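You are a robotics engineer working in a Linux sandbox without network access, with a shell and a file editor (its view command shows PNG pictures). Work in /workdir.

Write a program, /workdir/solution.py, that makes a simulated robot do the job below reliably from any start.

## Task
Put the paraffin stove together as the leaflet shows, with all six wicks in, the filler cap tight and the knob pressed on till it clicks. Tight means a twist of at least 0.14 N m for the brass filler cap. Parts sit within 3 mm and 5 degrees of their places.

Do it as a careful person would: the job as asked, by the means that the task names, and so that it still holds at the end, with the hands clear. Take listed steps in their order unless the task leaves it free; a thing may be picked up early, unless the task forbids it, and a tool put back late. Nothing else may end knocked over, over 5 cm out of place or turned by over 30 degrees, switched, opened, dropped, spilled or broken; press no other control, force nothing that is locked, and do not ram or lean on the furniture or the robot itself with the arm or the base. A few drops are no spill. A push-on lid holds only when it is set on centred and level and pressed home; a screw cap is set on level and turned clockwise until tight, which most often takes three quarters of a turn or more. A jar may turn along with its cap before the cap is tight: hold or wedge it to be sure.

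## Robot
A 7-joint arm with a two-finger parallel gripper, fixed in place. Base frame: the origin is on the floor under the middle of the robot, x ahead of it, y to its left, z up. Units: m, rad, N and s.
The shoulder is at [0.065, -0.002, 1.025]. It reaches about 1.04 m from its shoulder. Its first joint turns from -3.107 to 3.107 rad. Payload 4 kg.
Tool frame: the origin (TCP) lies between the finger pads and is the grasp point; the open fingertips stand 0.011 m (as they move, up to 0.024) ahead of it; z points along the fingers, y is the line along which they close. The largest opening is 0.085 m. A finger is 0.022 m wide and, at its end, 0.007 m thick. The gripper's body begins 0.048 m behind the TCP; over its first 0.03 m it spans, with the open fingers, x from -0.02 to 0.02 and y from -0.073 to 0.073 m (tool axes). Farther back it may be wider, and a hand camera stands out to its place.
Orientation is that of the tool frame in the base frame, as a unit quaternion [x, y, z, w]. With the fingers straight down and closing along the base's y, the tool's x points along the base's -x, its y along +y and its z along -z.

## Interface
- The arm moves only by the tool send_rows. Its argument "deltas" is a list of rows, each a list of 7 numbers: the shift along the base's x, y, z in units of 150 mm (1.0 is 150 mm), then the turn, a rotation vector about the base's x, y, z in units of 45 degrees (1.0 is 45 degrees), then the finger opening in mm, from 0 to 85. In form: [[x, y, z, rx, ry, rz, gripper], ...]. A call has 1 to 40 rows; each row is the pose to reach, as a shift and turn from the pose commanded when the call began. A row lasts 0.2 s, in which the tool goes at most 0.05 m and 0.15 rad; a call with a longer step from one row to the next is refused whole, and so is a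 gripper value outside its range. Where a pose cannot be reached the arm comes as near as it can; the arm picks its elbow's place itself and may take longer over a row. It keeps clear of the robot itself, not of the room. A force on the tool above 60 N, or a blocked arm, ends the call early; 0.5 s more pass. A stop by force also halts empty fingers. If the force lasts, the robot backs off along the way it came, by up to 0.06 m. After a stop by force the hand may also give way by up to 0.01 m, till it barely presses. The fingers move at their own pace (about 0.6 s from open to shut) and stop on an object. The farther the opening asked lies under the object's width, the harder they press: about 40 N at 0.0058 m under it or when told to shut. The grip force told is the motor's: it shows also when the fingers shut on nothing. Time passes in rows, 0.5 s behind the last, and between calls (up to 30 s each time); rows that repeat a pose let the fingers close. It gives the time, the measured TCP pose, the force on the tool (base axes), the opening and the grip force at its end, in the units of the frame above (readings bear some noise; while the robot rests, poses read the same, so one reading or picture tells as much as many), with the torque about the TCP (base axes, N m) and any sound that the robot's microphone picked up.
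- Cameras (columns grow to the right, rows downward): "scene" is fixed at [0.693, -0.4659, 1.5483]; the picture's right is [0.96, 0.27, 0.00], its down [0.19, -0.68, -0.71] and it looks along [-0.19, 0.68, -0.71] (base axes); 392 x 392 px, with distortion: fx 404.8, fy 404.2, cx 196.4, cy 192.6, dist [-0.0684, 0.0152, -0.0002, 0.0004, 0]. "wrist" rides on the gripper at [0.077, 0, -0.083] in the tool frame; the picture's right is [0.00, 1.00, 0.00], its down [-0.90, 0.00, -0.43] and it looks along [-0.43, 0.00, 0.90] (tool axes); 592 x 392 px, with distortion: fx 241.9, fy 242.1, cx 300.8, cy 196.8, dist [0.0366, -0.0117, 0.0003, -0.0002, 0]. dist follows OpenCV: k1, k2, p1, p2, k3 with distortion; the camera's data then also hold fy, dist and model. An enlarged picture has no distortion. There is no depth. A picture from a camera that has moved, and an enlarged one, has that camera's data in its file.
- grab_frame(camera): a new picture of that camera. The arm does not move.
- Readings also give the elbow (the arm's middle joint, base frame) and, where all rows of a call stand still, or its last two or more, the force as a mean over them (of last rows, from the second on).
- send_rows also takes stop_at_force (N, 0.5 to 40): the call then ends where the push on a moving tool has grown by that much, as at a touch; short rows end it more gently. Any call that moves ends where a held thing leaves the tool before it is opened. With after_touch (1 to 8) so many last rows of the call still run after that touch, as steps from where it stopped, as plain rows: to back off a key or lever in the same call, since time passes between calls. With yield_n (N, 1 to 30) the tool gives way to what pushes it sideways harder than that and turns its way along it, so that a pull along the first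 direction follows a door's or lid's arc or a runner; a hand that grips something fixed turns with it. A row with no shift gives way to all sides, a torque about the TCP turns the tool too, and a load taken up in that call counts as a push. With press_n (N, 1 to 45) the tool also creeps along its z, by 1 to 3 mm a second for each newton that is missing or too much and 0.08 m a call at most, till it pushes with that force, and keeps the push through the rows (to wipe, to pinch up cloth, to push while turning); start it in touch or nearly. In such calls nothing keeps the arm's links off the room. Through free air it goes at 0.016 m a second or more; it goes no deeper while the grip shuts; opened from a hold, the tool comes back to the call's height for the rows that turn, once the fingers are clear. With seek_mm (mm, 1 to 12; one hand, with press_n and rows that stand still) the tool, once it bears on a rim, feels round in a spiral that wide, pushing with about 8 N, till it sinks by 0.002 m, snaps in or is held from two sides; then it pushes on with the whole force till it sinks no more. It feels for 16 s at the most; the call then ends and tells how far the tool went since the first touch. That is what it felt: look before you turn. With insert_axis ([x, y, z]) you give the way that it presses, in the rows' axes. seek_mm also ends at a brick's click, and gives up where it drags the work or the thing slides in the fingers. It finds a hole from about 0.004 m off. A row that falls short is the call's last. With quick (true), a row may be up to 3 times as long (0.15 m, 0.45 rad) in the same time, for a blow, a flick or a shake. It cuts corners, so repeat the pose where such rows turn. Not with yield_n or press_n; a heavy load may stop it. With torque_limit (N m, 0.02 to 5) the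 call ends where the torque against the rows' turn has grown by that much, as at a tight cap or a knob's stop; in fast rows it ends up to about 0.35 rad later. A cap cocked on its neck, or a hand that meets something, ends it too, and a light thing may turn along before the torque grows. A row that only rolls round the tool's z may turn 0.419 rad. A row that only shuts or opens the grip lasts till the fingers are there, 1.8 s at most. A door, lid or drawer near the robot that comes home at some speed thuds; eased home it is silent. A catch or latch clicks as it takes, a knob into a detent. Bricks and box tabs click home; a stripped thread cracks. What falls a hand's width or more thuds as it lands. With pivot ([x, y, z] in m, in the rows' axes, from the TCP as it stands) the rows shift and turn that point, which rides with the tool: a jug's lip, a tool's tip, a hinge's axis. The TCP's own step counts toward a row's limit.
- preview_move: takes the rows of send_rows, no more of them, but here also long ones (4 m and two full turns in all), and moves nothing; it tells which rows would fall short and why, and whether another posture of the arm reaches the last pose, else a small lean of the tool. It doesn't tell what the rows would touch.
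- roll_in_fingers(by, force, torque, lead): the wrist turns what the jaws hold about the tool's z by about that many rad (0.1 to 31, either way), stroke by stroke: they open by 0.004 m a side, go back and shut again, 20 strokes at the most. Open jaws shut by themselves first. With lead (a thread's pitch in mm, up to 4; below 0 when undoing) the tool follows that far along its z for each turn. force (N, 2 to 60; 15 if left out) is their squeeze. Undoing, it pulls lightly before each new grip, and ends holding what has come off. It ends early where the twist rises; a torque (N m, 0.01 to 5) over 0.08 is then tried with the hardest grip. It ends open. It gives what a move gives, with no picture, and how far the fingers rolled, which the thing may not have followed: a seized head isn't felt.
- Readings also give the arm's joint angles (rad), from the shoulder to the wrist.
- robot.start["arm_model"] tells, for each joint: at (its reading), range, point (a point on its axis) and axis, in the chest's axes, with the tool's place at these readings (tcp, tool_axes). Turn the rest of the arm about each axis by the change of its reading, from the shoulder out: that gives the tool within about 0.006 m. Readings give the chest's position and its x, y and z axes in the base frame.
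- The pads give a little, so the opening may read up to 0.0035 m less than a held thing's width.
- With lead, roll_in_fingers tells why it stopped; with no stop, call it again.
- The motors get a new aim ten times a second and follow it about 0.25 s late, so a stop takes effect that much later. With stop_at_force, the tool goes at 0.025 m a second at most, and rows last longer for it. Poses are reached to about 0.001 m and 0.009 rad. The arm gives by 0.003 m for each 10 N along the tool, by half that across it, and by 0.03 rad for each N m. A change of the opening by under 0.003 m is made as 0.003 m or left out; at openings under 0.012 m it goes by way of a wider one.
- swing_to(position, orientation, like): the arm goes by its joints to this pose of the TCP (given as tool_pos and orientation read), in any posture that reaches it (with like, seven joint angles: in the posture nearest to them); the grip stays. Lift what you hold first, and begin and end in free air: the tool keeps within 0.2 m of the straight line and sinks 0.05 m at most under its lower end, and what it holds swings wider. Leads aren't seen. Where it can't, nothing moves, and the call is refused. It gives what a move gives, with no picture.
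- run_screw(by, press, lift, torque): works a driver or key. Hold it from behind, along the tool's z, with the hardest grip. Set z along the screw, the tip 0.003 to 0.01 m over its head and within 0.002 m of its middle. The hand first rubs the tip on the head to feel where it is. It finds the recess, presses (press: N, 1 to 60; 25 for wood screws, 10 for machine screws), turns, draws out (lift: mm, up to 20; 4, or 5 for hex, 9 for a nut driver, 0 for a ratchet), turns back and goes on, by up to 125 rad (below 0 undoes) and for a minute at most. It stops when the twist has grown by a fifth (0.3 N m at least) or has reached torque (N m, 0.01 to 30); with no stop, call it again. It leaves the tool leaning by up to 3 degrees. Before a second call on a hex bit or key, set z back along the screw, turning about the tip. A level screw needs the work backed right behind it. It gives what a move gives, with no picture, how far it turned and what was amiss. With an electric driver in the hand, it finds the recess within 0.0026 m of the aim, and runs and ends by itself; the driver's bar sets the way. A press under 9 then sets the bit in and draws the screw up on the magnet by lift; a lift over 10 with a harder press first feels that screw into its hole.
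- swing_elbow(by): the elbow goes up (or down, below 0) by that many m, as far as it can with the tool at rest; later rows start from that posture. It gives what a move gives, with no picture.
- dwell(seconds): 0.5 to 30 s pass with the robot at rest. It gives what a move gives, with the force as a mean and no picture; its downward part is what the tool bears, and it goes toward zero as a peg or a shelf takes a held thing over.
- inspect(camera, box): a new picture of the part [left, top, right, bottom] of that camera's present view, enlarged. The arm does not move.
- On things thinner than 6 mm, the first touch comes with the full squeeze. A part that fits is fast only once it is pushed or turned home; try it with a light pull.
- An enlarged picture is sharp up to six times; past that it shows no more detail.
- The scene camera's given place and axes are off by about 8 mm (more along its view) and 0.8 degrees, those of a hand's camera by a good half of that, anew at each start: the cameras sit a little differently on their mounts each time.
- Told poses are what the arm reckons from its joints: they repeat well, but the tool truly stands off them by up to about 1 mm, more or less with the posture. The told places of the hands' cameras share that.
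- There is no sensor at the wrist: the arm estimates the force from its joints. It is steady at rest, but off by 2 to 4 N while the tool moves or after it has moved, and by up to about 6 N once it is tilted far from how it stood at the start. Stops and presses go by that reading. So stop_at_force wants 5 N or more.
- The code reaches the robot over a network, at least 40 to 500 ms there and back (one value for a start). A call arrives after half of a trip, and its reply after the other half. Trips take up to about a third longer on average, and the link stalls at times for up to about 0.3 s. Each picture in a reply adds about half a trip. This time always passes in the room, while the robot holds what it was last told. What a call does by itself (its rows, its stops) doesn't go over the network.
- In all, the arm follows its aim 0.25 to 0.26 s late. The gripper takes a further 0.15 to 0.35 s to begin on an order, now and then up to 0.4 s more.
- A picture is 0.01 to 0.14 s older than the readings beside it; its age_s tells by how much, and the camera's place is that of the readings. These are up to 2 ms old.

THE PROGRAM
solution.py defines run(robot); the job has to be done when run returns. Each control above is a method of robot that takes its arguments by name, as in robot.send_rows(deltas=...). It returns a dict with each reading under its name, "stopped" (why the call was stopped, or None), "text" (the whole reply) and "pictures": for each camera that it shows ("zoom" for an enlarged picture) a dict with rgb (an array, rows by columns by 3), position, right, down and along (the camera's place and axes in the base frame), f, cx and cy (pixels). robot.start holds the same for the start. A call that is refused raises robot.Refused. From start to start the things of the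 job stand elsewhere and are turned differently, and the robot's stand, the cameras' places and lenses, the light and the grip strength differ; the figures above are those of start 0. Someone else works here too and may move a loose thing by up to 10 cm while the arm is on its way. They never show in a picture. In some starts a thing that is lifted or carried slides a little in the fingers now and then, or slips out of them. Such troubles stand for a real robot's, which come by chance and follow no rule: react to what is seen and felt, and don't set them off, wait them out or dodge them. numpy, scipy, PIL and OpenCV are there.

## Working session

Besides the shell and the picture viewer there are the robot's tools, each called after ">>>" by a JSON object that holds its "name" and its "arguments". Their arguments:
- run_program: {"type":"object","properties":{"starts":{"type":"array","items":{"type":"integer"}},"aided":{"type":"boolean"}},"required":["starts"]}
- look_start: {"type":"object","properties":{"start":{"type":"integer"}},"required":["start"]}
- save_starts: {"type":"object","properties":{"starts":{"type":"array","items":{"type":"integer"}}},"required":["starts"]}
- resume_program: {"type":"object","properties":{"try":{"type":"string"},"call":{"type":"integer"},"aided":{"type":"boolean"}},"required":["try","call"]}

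Start 0 reads:
clock: 0.0
tool_pos: [0.2039, 0.4128, 1.0038]
orientation: [0.0, 1.0, 0.0, 0.0]
wrist_force: [0.0, 0.0, 0.0]
moment: [0.0, 0.0, 0.0]
gripper_width: 0.0852
grasp_force: 0.0
joint angles: [1.215, 0.344, -0.024, 1.578, 0.009, 1.22, 1.901]
elbow: [0.114, 0.131, 1.4211]
chest position: [0.0001, 0.0002, 1.0249]
chest axes: [[1.0, 0.0002, 0.0], [-0.0002, 1.0, 0.0], [0.0, 0.0, 1.0]]
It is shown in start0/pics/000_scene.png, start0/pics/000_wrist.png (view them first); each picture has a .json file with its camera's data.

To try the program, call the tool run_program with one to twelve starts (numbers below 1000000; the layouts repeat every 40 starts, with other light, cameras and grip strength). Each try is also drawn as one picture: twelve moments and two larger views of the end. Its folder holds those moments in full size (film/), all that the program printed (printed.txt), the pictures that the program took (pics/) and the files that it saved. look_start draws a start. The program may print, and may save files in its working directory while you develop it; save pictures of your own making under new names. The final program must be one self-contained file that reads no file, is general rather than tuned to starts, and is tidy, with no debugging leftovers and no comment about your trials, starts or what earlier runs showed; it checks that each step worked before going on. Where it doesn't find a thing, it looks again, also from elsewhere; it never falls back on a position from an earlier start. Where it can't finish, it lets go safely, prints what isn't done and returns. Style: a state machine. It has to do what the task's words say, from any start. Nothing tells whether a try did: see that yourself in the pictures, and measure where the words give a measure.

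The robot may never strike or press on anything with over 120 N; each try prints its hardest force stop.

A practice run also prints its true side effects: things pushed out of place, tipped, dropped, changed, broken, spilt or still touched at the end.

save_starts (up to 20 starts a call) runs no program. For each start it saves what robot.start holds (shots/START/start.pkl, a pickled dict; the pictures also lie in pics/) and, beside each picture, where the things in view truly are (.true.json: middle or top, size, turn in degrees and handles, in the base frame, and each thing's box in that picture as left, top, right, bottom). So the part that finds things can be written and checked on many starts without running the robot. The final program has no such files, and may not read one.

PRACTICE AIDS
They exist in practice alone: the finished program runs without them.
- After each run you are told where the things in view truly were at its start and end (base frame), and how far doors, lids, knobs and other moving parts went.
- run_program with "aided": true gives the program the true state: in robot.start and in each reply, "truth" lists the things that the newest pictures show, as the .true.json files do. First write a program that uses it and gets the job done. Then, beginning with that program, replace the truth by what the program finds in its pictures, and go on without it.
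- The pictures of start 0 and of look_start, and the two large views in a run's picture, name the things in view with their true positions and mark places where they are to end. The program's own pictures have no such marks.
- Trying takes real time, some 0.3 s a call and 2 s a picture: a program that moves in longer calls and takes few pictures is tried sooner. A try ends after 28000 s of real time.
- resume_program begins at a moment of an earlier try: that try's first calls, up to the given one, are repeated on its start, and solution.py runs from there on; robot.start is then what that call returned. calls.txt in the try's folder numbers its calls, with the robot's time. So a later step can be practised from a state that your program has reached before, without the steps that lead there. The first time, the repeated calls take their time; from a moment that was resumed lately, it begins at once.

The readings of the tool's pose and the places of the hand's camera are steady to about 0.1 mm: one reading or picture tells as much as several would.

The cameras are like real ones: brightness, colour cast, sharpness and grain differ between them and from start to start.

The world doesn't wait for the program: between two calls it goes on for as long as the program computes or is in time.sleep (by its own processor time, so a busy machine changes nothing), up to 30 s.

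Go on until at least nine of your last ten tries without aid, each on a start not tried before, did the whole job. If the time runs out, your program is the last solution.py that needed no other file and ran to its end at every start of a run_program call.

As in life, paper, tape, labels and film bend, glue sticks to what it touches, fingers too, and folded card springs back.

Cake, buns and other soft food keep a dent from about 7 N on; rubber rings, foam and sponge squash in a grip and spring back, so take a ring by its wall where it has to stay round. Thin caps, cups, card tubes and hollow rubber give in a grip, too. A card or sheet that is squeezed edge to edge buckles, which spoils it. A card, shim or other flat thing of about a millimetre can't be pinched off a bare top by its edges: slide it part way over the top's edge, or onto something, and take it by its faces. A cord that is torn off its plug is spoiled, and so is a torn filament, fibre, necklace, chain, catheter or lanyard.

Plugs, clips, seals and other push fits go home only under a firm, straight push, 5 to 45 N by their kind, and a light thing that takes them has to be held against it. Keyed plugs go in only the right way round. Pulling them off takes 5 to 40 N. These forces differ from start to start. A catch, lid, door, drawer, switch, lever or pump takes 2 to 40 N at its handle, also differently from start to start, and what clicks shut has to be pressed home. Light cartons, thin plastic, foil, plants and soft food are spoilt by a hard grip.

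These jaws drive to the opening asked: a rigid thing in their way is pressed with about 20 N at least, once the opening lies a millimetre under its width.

```bash
cd /workdir; ls -laR . | head -50; cat start0/pics/*.json; nproc; free -g; python3 -V; pip list 2>/dev/null
```

```text
.:
total 16
drwxr-xr-x  4 agent agent 4096 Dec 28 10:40 .
drwxr-xr-x 22 root  root  4096 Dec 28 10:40 ..
drwxr-xr-x  2 agent agent 4096 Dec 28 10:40 pics
drwxr-xr-x  3 agent agent 4096 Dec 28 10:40 start0

./pics:
total 8
drwxr-xr-x 2 agent agent 4096 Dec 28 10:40 .
drwxr-xr-x 4 agent agent 4096 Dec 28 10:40 ..

./start0:
total 12
drwxr-xr-x 3 agent agent 4096 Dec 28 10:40 .
drwxr-xr-x 4 agent agent 4096 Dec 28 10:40 ..
drwxr-xr-x 2 agent agent 4096 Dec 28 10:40 pics

./start0/pics:
total 680
drwxr-xr-x 2 agent agent   4096 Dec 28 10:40 .
drwxr-xr-x 3 agent agent   4096 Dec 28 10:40 ..
-rw-r--r-- 1 agent agent    275 Jan  1  1970 000_scene.json
-rw-r--r-- 1 agent agent 289939 Jan  1  1970 000_scene.png
-rw-r--r-- 1 agent agent    275 Jan  1  1970 000_wrist.json
-rw-r--r-- 1 agent agent 387003 Jan  1  1970 000_wrist.png
{"position": [0.693, -0.4659, 1.5483], "right": [0.9621, 0.2728, 0.0], "down": [0.193, -0.6807, -0.7067], "along": [-0.1928, 0.6799, -0.7075], "f": 404.8, "cx": 196.4, "cy": 192.6, "fy": 404.2, "dist": [-0.0684, 0.0152, -0.0002, 0.0004, 0], "model": "radial", "age_s": 0.084}{"position": [0.1258, 0.4129, 1.0871], "right": [-0.0002, 1.0, -0.001], "down": [0.9029, 0.0006, 0.4301], "along": [0.4301, -0.0008, -0.9029], "f": 241.9, "cx": 300.8, "cy": 196.8, "fy": 242.1, "dist": [0.0366, -0.0117, 0.0003, -0.0002, 0], "model": "radial", "age_s": 0.025}2
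               total        used        free      shared  buff/cache   available
Mem:               3           0           3           0           0           3
Swap:              0           0           0
Python 3.13.15
```

View /workdir/start0/pics/000_scene.png

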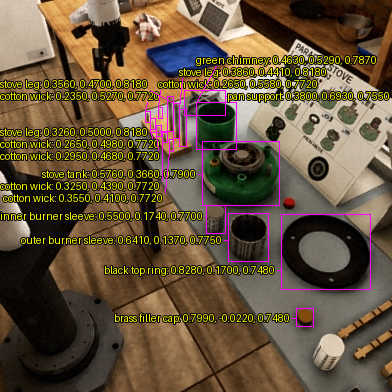

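View /workdir/start0/pics/000_wrist.png

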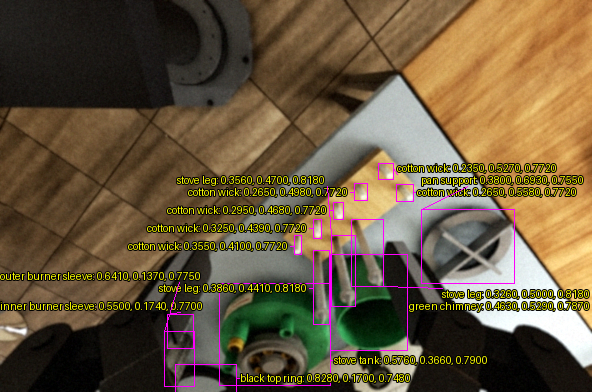

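>>> {"name": "save_starts", "arguments": {"starts": [0,1,2,3,4,5,6,7,8,9,10,11,12,13,14,15,16,17,18,19]}}

```text
shots/0: start.pkl, pics/000_scene.true.json, pics/000_wrist.true.json
shots/1: start.pkl, pics/000_scene.true.json, pics/000_wrist.true.json
shots/2: start.pkl, pics/000_scene.true.json, pics/000_wrist.true.json
shots/3: start.pkl, pics/000_scene.true.json, pics/000_wrist.true.json
shots/4: start.pkl, pics/000_scene.true.json, pics/000_wrist.true.json
shots/5: start.pkl, pics/000_scene.true.json, pics/000_wrist.true.json
shots/6: start.pkl, pics/000_scene.true.json, pics/000_wrist.true.json
shots/7: start.pkl, pics/000_scene.true.json, pics/000_wrist.true.json
shots/8: start.pkl, pics/000_scene.true.json, pics/000_wrist.true.json
shots/9: start.pkl, pics/000_scene.true.json, pics/000_wrist.true.json
shots/10: start.pkl, pics/000_scene.true.json, pics/000_wrist.true.json
shots/11: start.pkl, pics/000_scene.true.json, pics/000_wrist.true.json
shots/12: start.pkl, pics/000_scene.true.json, pics/000_wrist.true.json
shots/13: start.pkl, pics/000_scene.true.json, pics/000_wrist.true.json
shots/14: start.pkl, pics/000_scene.true.json, pics/000_wrist.true.json
shots/15: start.pkl, pics/000_scene.true.json, pics/000_wrist.true.json
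shots/16: start.pkl, pics/000_scene.true.json, pics/000_wrist.true.json
shots/17: start.pkl, pics/000_scene.true.json, pics/000_wrist.true.json
shots/18: start.pkl, pics/000_scene.true.json, pics/000_wrist.true.json
shots/19: start.pkl, pics/000_scene.true.json, pics/000_wrist.true.json
```

>>> {"name": "look_start", "arguments": {"start": 1}}

```text
clock: 0.0
tool_pos: [0.2007, 0.3185, 1.1021]
orientation: [0.002, 1.0, -0.001, 0.0]
wrist_force: [0.0, 0.0, 0.0]
moment: [0.0, 0.0, 0.0]
gripper_width: 0.0851
grasp_force: 0.0
joint angles: [1.15, 0.086, -0.002, 1.59, 0.002, 1.468, 1.986]
elbow: [0.0791, 0.031, 1.444]
chest position: [-0.0001, 0.0, 1.0248]
chest axes: [[1.0, 0.0002, 0.0], [-0.0002, 1.0, 0.0], [0.0, 0.0, 1.0]]
pictures: runs/002_start1/pics/000_scene.png, runs/002_start1/pics/000_wrist.png
```

```bash
cd /workdir; ls -R shots/0 runs; cat shots/0/pics/000_scene.true.json; echo; cat shots/0/pics/000_wrist.true.json; python3 -c "
import pickle
d=pickle.load(open('shots/0/start.pkl','rb'))
for k,v in d.items():
    if k=='pictures':
        for c,p in v.items():
            print(c,{a:(b if a!='rgb' else b.shape) for a,b in p.items()})
    else: print(k,v)
"; python3 -c "
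import numpy, scipy, PIL, cv2
print(numpy.__version__, scipy.__version__, PIL.__version__, cv2.__version__)
import matplotlib"
```

```text
runs:
002_start1

runs/002_start1:
pics

runs/002_start1/pics:
000_scene.json
000_scene.png
000_wrist.json
000_wrist.png

shots/0:
pics
start.pkl

shots/0/pics:
000_scene.json
000_scene.png
000_scene.true.json
000_wrist.json
000_wrist.png
000_wrist.true.json
{"time_s": 0.0, "things": [{"name": "stove tank", "centre": [0.576, 0.366, 0.79], "size": [0.208, 0.208, 0.1], "yaw": -48.0, "tilt": 0, "foot_top_z": [0.74, 0.84], "box": [202, 141, 279, 205]}, {"name": "cotton wick", "centre": [0.235, 0.527, 0.772], "size": [0.01, 0.01, 0.054], "yaw": -44.0, "tilt": 0, "foot_top_z": [0.745, 0.799], "box": [145, 111, 150, 122]}, {"name": "cotton wick", "centre": [0.265, 0.498, 0.772], "size": [0.01, 0.01, 0.054], "yaw": -44.0, "tilt": 0, "foot_top_z": [0.745, 0.799], "box": [150, 118, 155, 129]}, {"name": "cotton wick", "centre": [0.295, 0.468, 0.772], "size": [0.01, 0.01, 0.054], "yaw": -44.0, "tilt": 0, "foot_top_z": [0.745, 0.799], "box": [156, 125, 161, 136]}, {"name": "cotton wick", "centre": [0.325, 0.439, 0.772], "size": [0.01, 0.01, 0.054], "yaw": -44.0, "tilt": 0, "foot_top_z": [0.745, 0.799], "box": [162, 132, 167, 142]}, {"name": "cotton wick", "centre": [0.355, 0.41, 0.772], "size": [0.01, 0.01, 0.054], "yaw": -44.0, "tilt": 0, "foot_top_z": [0.745, 0.799], "box": [169, 139, 173, 151]}, {"name": "cotton wick", "centre": [0.265, 0.558, 0.772], "size": [0.01, 0.01, 0.054], "yaw": -44.0, "tilt": 0, "foot_top_z": [0.745, 0.799], "box": [158, 107, 162, 118]}, {"name": "stove leg", "centre": [0.326, 0.5, 0.818], "size": [0.018, 0.018, 0.147], "yaw": -44.0, "tilt": 0, "foot_top_z": [0.745, 0.892], "box": [167, 96, 173, 131]}, {"name": "stove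 leg", "centre": [0.356, 0.47, 0.818], "size": [0.018, 0.018, 0.147], "yaw": -44.0, "tilt": 0, "foot_top_z": [0.745, 0.892], "box": [173, 103, 179, 138]}, {"name": "stove leg", "centre": [0.386, 0.441, 0.818], "size": [0.018, 0.018, 0.147], "yaw": -44.0, "tilt": 0, "foot_top_z": [0.745, 0.892], "box": [179, 109, 186, 146]}, {"name": "inner burner sleeve", "centre": [0.55, 0.174, 0.77], "size": [0.046, 0.046, 0.06], "yaw": -64.0, "tilt": 0, "foot_top_z": [0.74, 0.8], "box": [206, 205, 225, 233]}, {"name": "outer burner sleeve", "centre": [0.641, 0.137, 0.775], "size": [0.089, 0.089, 0.07], "yaw": -44.0, "tilt": 0, "foot_top_z": [0.74, 0.81], "box": [228, 213, 268, 261]}, {"name": "green chimney", "centre": [0.463, 0.529, 0.787], "size": [0.118, 0.118, 0.095], "yaw": -43.0, "tilt": 0, "foot_top_z": [0.74, 0.835], "box": [196, 102, 236, 149]}, {"name": "black top ring", "centre": [0.828, 0.17, 0.748], "size": [0.21, 0.207, 0.017], "yaw": -44.0, "tilt": 0, "foot_top_z": [0.74, 0.757], "box": [281, 214, 370, 289]}, {"name": "pan support", "centre": [0.38, 0.693, 0.755], "size": [0.142, 0.142, 0.031], "yaw": 145.0, "tilt": 0, "foot_top_z": [0.74, 0.771], "box": [184, 90, 225, 115]}, {"name": "brass filler cap", "centre": [0.799, -0.022, 0.748], "size": [0.032, 0.032, 0.017], "yaw": 68.0, "tilt": 0, "foot_top_z": [0.74, 0.757], "box": [296, 308, 313, 326]}]}
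{"time_s": 0.0, "things": [{"name": "stove tank", "centre": [0.576, 0.366, 0.79], "size": [0.208, 0.208, 0.1], "yaw": -48.0, "tilt": 0, "foot_top_z": [0.74, 0.84], "box": [219, 283, 330, 385]}, {"name": "cotton wick", "centre": [0.235, 0.527, 0.772], "size": [0.01, 0.01, 0.054], "yaw": -44.0, "tilt": 0, "foot_top_z": [0.745, 0.799], "box": [378, 163, 393, 179]}, {"name": "cotton wick", "centre": [0.265, 0.498, 0.772], "size": [0.01, 0.01, 0.054], "yaw": -44.0, "tilt": 0, "foot_top_z": [0.745, 0.799], "box": [354, 183, 367, 200]}, {"name": "cotton wick", "centre": [0.295, 0.468, 0.772], "size": [0.01, 0.01, 0.054], "yaw": -44.0, "tilt": 0, "foot_top_z": [0.745, 0.799], "box": [333, 202, 343, 219]}, {"name": "cotton wick", "centre": [0.325, 0.439, 0.772], "size": [0.01, 0.01, 0.054], "yaw": -44.0, "tilt": 0, "foot_top_z": [0.745, 0.799], "box": [313, 219, 321, 238]}, {"name": "cotton wick", "centre": [0.355, 0.41, 0.772], "size": [0.01, 0.01, 0.054], "yaw": -44.0, "tilt": 0, "foot_top_z": [0.745, 0.799], "box": [294, 235, 301, 254]}, {"name": "cotton wick", "centre": [0.265, 0.558, 0.772], "size": [0.01, 0.01, 0.054], "yaw": -44.0, "tilt": 0, "foot_top_z": [0.745, 0.799], "box": [396, 184, 413, 201]}, {"name": "stove leg", "centre": [0.326, 0.5, 0.818], "size": [0.018, 0.018, 0.147], "yaw": -44.0, "tilt": 0, "foot_top_z": [0.745, 0.892], "box": [351, 219, 383, 286]}, {"name": "stove leg", "centre": [0.356, 0.47, 0.818], "size": [0.018, 0.018, 0.147], "yaw": -44.0, "tilt": 0, "foot_top_z": [0.745, 0.892], "box": [331, 235, 355, 306]}, {"name": "stove leg", "centre": [0.386, 0.441, 0.818], "size": [0.018, 0.018, 0.147], "yaw": -44.0, "tilt": 0, "foot_top_z": [0.745, 0.892], "box": [313, 250, 329, 324]}, {"name": "inner burner sleeve", "centre": [0.55, 0.174, 0.77], "size": [0.046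, 0.046, 0.06], "yaw": -64.0, "tilt": 0, "foot_top_z": [0.74, 0.8], "box": [167, 314, 193, 348]}, {"name": "outer burner sleeve", "centre": [0.641, 0.137, 0.775], "size": [0.089, 0.089, 0.07], "yaw": -44.0, "tilt": 0, "foot_top_z": [0.74, 0.81], "box": [164, 331, 194, 386]}, {"name": "green chimney", "centre": [0.463, 0.529, 0.787], "size": [0.118, 0.118, 0.095], "yaw": -43.0, "tilt": 0, "foot_top_z": [0.74, 0.835], "box": [330, 254, 407, 350]}, {"name": "black top ring", "centre": [0.828, 0.17, 0.748], "size": [0.21, 0.207, 0.017], "yaw": -44.0, "tilt": 0, "foot_top_z": [0.74, 0.757], "box": [175, 364, 236, 396]}, {"name": "pan support", "centre": [0.38, 0.693, 0.755], "size": [0.142, 0.142, 0.031], "yaw": 145.0, "tilt": 0, "foot_top_z": [0.74, 0.771], "box": [421, 209, 514, 283]}, {"name": "brass filler cap", "centre": [0.799, -0.022, 0.748], "size": [0.032, 0.032, 0.017], "yaw": 68.0, "tilt": 0, "foot_top_z": [0.74, 0.757]}]}stopped None
text clock: 0.0
tool_pos: [0.2039, 0.4128, 1.0038]
orientation: [0.0, 1.0, 0.0, 0.0]
wrist_force: [0.0, 0.0, 0.0]
moment: [0.0, 0.0, 0.0]
gripper_width: 0.0852
grasp_force: 0.0
joint angles: [1.215, 0.344, -0.024, 1.578, 0.009, 1.22, 1.901]
elbow: [0.114, 0.131, 1.4211]
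chest position: [0.0001, 0.0002, 1.0249]
chest axes: [[1.0, 0.0002, 0.0], [-0.0002, 1.0, 0.0], [0.0, 0.0, 1.0]]
clock 0.0
tool_pos [0.2039, 0.4128, 1.0038]
orientation [0.0, 1.0, 0.0, 0.0]
wrist_force [0.0, 0.0, 0.0]
moment [0.0, 0.0, 0.0]
gripper_width 0.0852
grasp_force 0.0
joint angles [1.215, 0.344, -0.024, 1.578, 0.009, 1.22, 1.901]
elbow [0.114, 0.131, 1.4211]
chest position [0.0001, 0.0002, 1.0249]
chest axes [[1.0, 0.0002, 0.0], [-0.0002, 1.0, 0.0], [0.0, 0.0, 1.0]]
scene {'position': array([ 0.693 , -0.4659,  1.5483]), 'right': array([0.9621, 0.2728, 0.    ]), 'down': array([ 0.193 , -0.6807, -0.7067]), 'along': array([-0.1928,  0.6799, -0.7075]), 'f': 404.8, 'cx': 196.4, 'cy': 192.6, 'fy': 404.2, 'dist': array([-0.0684,  0.0152, -0.0002,  0.0004,  0.    ]), 'model': 'radial', 'age_s': 0.084, 'rgb': (392, 392, 3)}
wrist {'position': array([0.1258, 0.4129, 1.0871]), 'right': array([-2.e-04,  1.e+00, -1.e-03]), 'down': array([9.029e-01, 6.000e-04, 4.301e-01]), 'along': array([ 4.301e-01, -8.000e-04, -9.029e-01]), 'f': 241.9, 'cx': 300.8, 'cy': 196.8, 'fy': 242.1, 'dist': array([ 0.0366, -0.0117,  0.0003, -0.0002,  0.    ]), 'model': 'radial', 'age_s': 0.025, 'rgb': (392, 592, 3)}
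arm_model {'at': [1.21475, 0.34348, -0.02496, 1.5776, 0.00908, 1.22016, 1.89997], 'range': [[-3.05433, 3.05433], [-2.19911, 2.19911], [-3.05433, 3.05433], [0.03491, 2.53073], [-3.05433, 3.05433], [-2.04204, 2.04204], [-3.05433, 3.05433]], 'point': [[0.06, 0.0, -0.1284], [0.065, -0.0019, 0.0], [0.0957, 0.0623, 0.1981], [0.1144, 0.1308, 0.3962], [0.1717, 0.3181, 0.3248], [0.2037, 0.4123, 0.2885], [0.2036, 0.4125, 0.121]], 'axis': [[0.0, 0.0, 1.0], [-0.9373, 0.3485, 0.0], [-0.1174, -0.3156, -0.9416], [-0.9452, 0.3265, 0.0084], [-0.304, -0.8888, 0.343], [-0.9462, 0.3235, -0.0001], [-0.0003, -0.0004, 1.0]], 'slides': [False, False, False, False, False, False, False], 'tcp': [0.2037, 0.4125, -0.021], 'tool_axes': [[-1.0, 0.0002, -0.0003], [0.0002, 1.0, 0.0004], [0.0003, 0.0004, -1.0]]}
2.3.5 1.16.1 12.3.0 4.12.0Traceback (most recent call last):
  File "<string>", line 4, in <module>
    import matplotlib
ModuleNotFoundError: No module named 'matplotlib'
```

View /workdir/runs/002_start1/pics/000_scene.png

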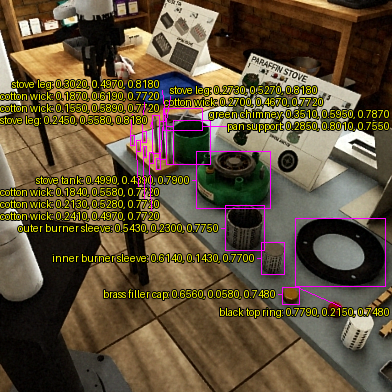

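```bash
cd /workdir; mkdir -p tmp; cat > tools.py <<'EOF'
import pickle, json, numpy as np, cv2
from PIL import Image
def load(s): return pickle.load(open(f'/workdir/shots/{s}/start.pkl','rb'))
def mosaic(ims, cols, path, scale=1):
    h=max(i.shape[0] for i in ims); w=max(i.shape[1] for i in ims)
    rows=(len(ims)+cols-1)//cols
    M=np.zeros((rows*h,cols*w,3),np.uint8)
    for k,i in enumerate(ims):
        if i.ndim==2: i=np.dstack([i]*3)
        M[(k//cols)*h:(k//cols)*h+i.shape[0],(k%cols)*w:(k%cols)*w+i.shape[1]]=i
    if scale!=1: M=cv2.resize(M,None,fx=scale,fy=scale,interpolation=cv2.INTER_CUBIC if scale>1 else cv2.INTER_AREA)
    Image.fromarray(M).save(path)
EOF
python3 -c "
from tools import *
mosaic([load(s)['pictures']['scene']['rgb'] for s in range(12)],4,'tmp/m.png')
"
cat > solution.py <<'EOF'
def run(robot):
    r=robot.inspect(camera='scene', box=[245,40,392,200])
    print(r['text'], {k:v for k,v in r['pictures']['zoom'].items() if k!='rgb'}, r['pictures']['zoom']['rgb'].shape)
    r=robot.inspect(camera='scene', box=[190,125,290,225])
    r=robot.inspect(camera='scene', box=[135,80,240,185])
    r=robot.inspect(camera='scene', box=[265,185,392,340])
    r=robot.inspect(camera='scene', box=[195,190,280,275])
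EOF
```

```text
(no output)
```

View /workdir/tmp/m.png

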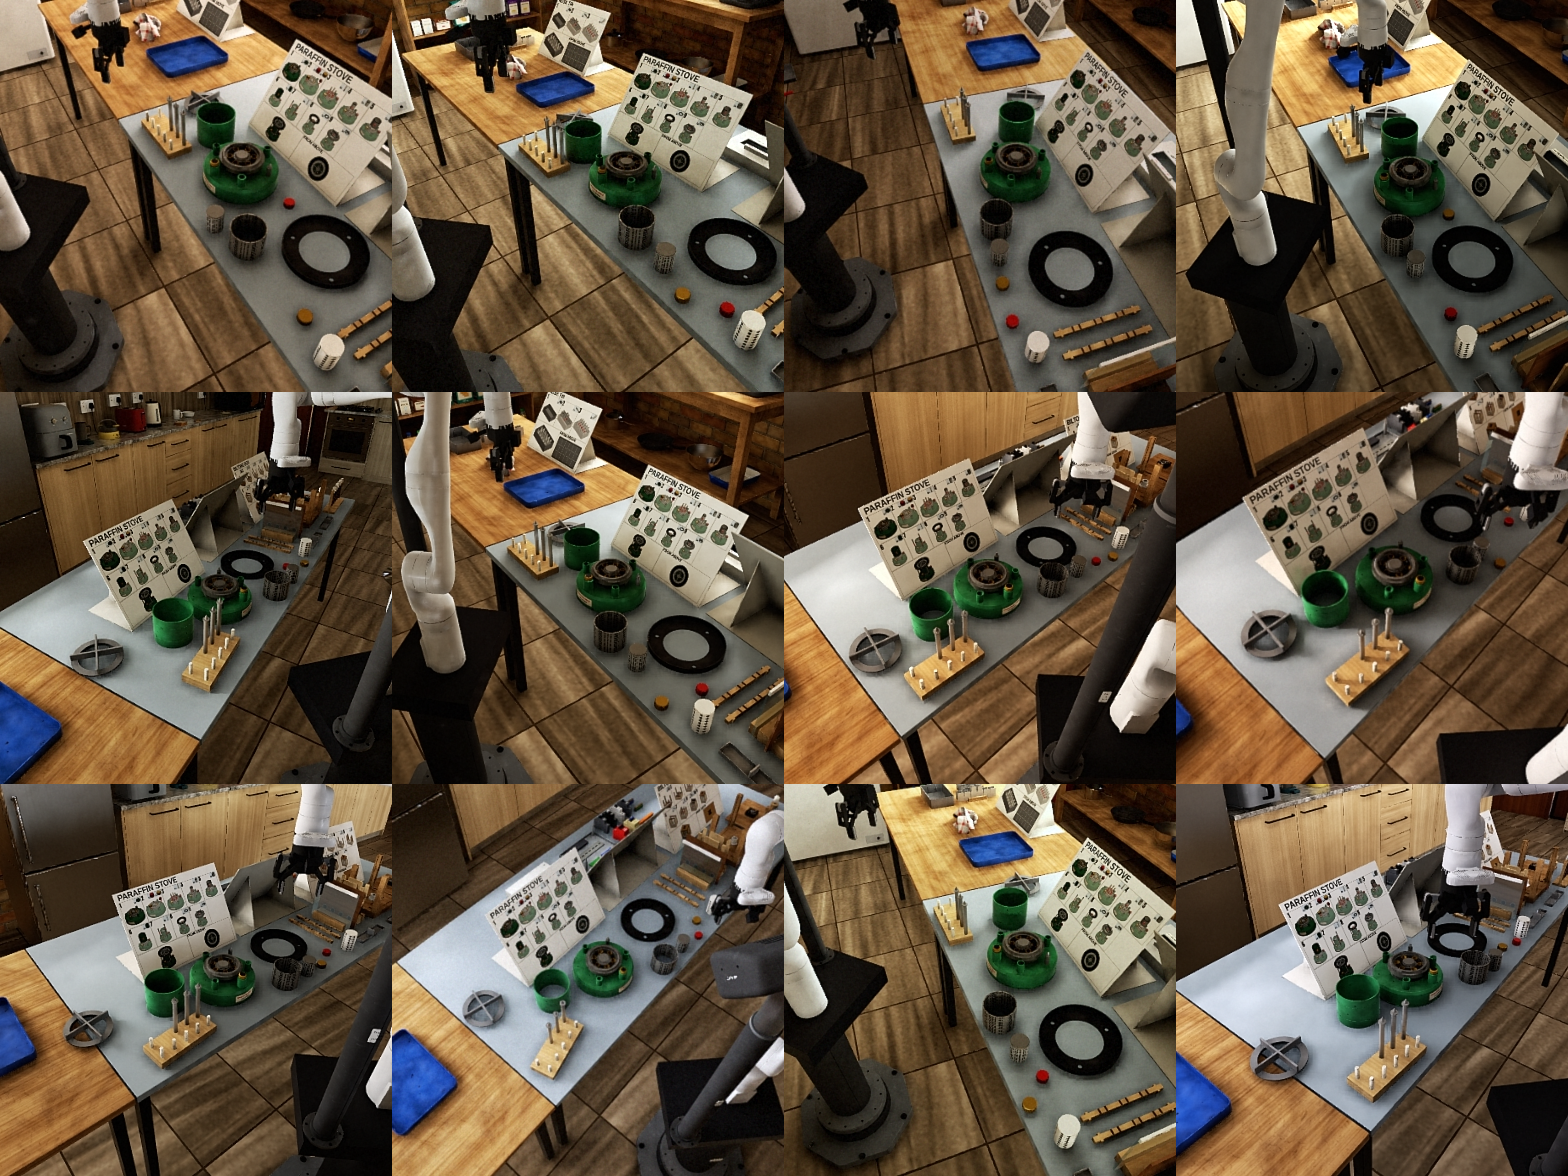

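>>> {"name": "run_program", "arguments": {"starts": [0], "aided": true}}

```text
start 0: the program ran to its end; ended at 1 s after 5 calls; force stops 0; side effects: none; picture: runs/003_start0/film.png
truly, at the start (base frame, m): stove tank middle [0.576, 0.366, 0.79], turned -48.0 degrees; cotton wick middle [0.235, 0.527, 0.772], turned -44.0 degrees; cotton wick middle [0.265, 0.498, 0.772], turned -44.0 degrees; cotton wick middle [0.295, 0.468, 0.772], turned -44.0 degrees; cotton wick middle [0.325, 0.439, 0.772], turned -44.0 degrees; cotton wick middle [0.355, 0.41, 0.772], turned -44.0 degrees; cotton wick middle [0.265, 0.558, 0.772], turned -44.0 degrees; stove leg middle [0.326, 0.5, 0.818], turned -44.0 degrees; stove leg middle [0.356, 0.47, 0.818], turned -44.0 degrees; stove leg middle [0.386, 0.441, 0.818], turned -44.0 degrees; inner burner sleeve middle [0.55, 0.174, 0.77], turned -64.0 degrees; outer burner sleeve middle [0.641, 0.137, 0.775], turned -44.0 degrees; green chimney middle [0.463, 0.529, 0.787], turned -43.0 degrees; black top ring middle [0.828, 0.17, 0.748], turned -44.0 degrees; pan support middle [0.38, 0.693, 0.755], turned 145.0 degrees; brass filler cap middle [0.799, -0.022, 0.748], turned 68.0 degrees
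truly, at the end (base frame, m): stove tank middle [0.576, 0.366, 0.79], turned -48.0 degrees; cotton wick middle [0.235, 0.527, 0.772], turned -44.0 degrees; cotton wick middle [0.265, 0.498, 0.772], turned -44.0 degrees; cotton wick middle [0.295, 0.468, 0.772], turned -44.0 degrees; cotton wick middle [0.325, 0.439, 0.772], turned -44.0 degrees; cotton wick middle [0.355, 0.41, 0.772], turned -44.0 degrees; cotton wick middle [0.265, 0.558, 0.772], turned -44.0 degrees; stove leg middle [0.326, 0.5, 0.818], turned -44.0 degrees; stove leg middle [0.356, 0.47, 0.818], turned -44.0 degrees; stove leg middle [0.386, 0.441, 0.818], turned -44.0 degrees; inner burner sleeve middle [0.55, 0.174, 0.77], turned -64.0 degrees; outer burner sleeve middle [0.641, 0.137, 0.775], turned -44.0 degrees; green chimney middle [0.463, 0.529, 0.787], turned -43.0 degrees; black top ring middle [0.828, 0.17, 0.748], turned -44.0 degrees; pan support middle [0.38, 0.693, 0.755], turned 145.0 degrees; brass filler cap middle [0.799, -0.022, 0.748], turned 68.0 degrees
2.39 times; it has an f, cx and cy of its own {'position': array([ 0.693 , -0.4659,  1.5483]), 'right': array([0.9621, 0.2728, 0.    ]), 'down': array([ 0.193 , -0.6807, -0.7067]), 'along': array([-0.1928,  0.6799, -0.7075]), 'f': 967.2, 'cx': -101.6, 'cy': 373.9, 'age_s': 0.108} (392, 392, 3)
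```

```bash
cd /workdir; ls -R runs/003_start0; cat runs/003_start0/calls.txt; python3 -c "
from tools import *
import glob
fs=sorted(glob.glob('runs/003_start0/pics/*zoom*.png'))
ims=[np.array(Image.open(f).convert('RGB')) for f in fs]
mosaic(ims[:1],1,'tmp/m.png',3)
mosaic(ims[1:],2,'tmp/m2.png',2)
"
```

```text
runs/003_start0:
calls.txt
film
film.png
pics
printed.txt
solution.py

runs/003_start0/film:
00_0s.png
01_0s.png
02_0s.png
03_0s.png
04_0s.png
05_0s.png
06_1s.png
07_1s.png
08_1s.png
09_1s.png
10_1s.png
11_1s.png

runs/003_start0/pics:
000_scene.json
000_scene.png
000_wrist.json
000_wrist.png
001_zoom.json
001_zoom.png
002_zoom.json
002_zoom.png
003_zoom.json
003_zoom.png
004_zoom.json
004_zoom.png
005_zoom.json
005_zoom.png
1 0.1 s inspect
2 0.3 s inspect
3 0.6 s inspect
4 0.8 s inspect
5 1.0 s inspect
```

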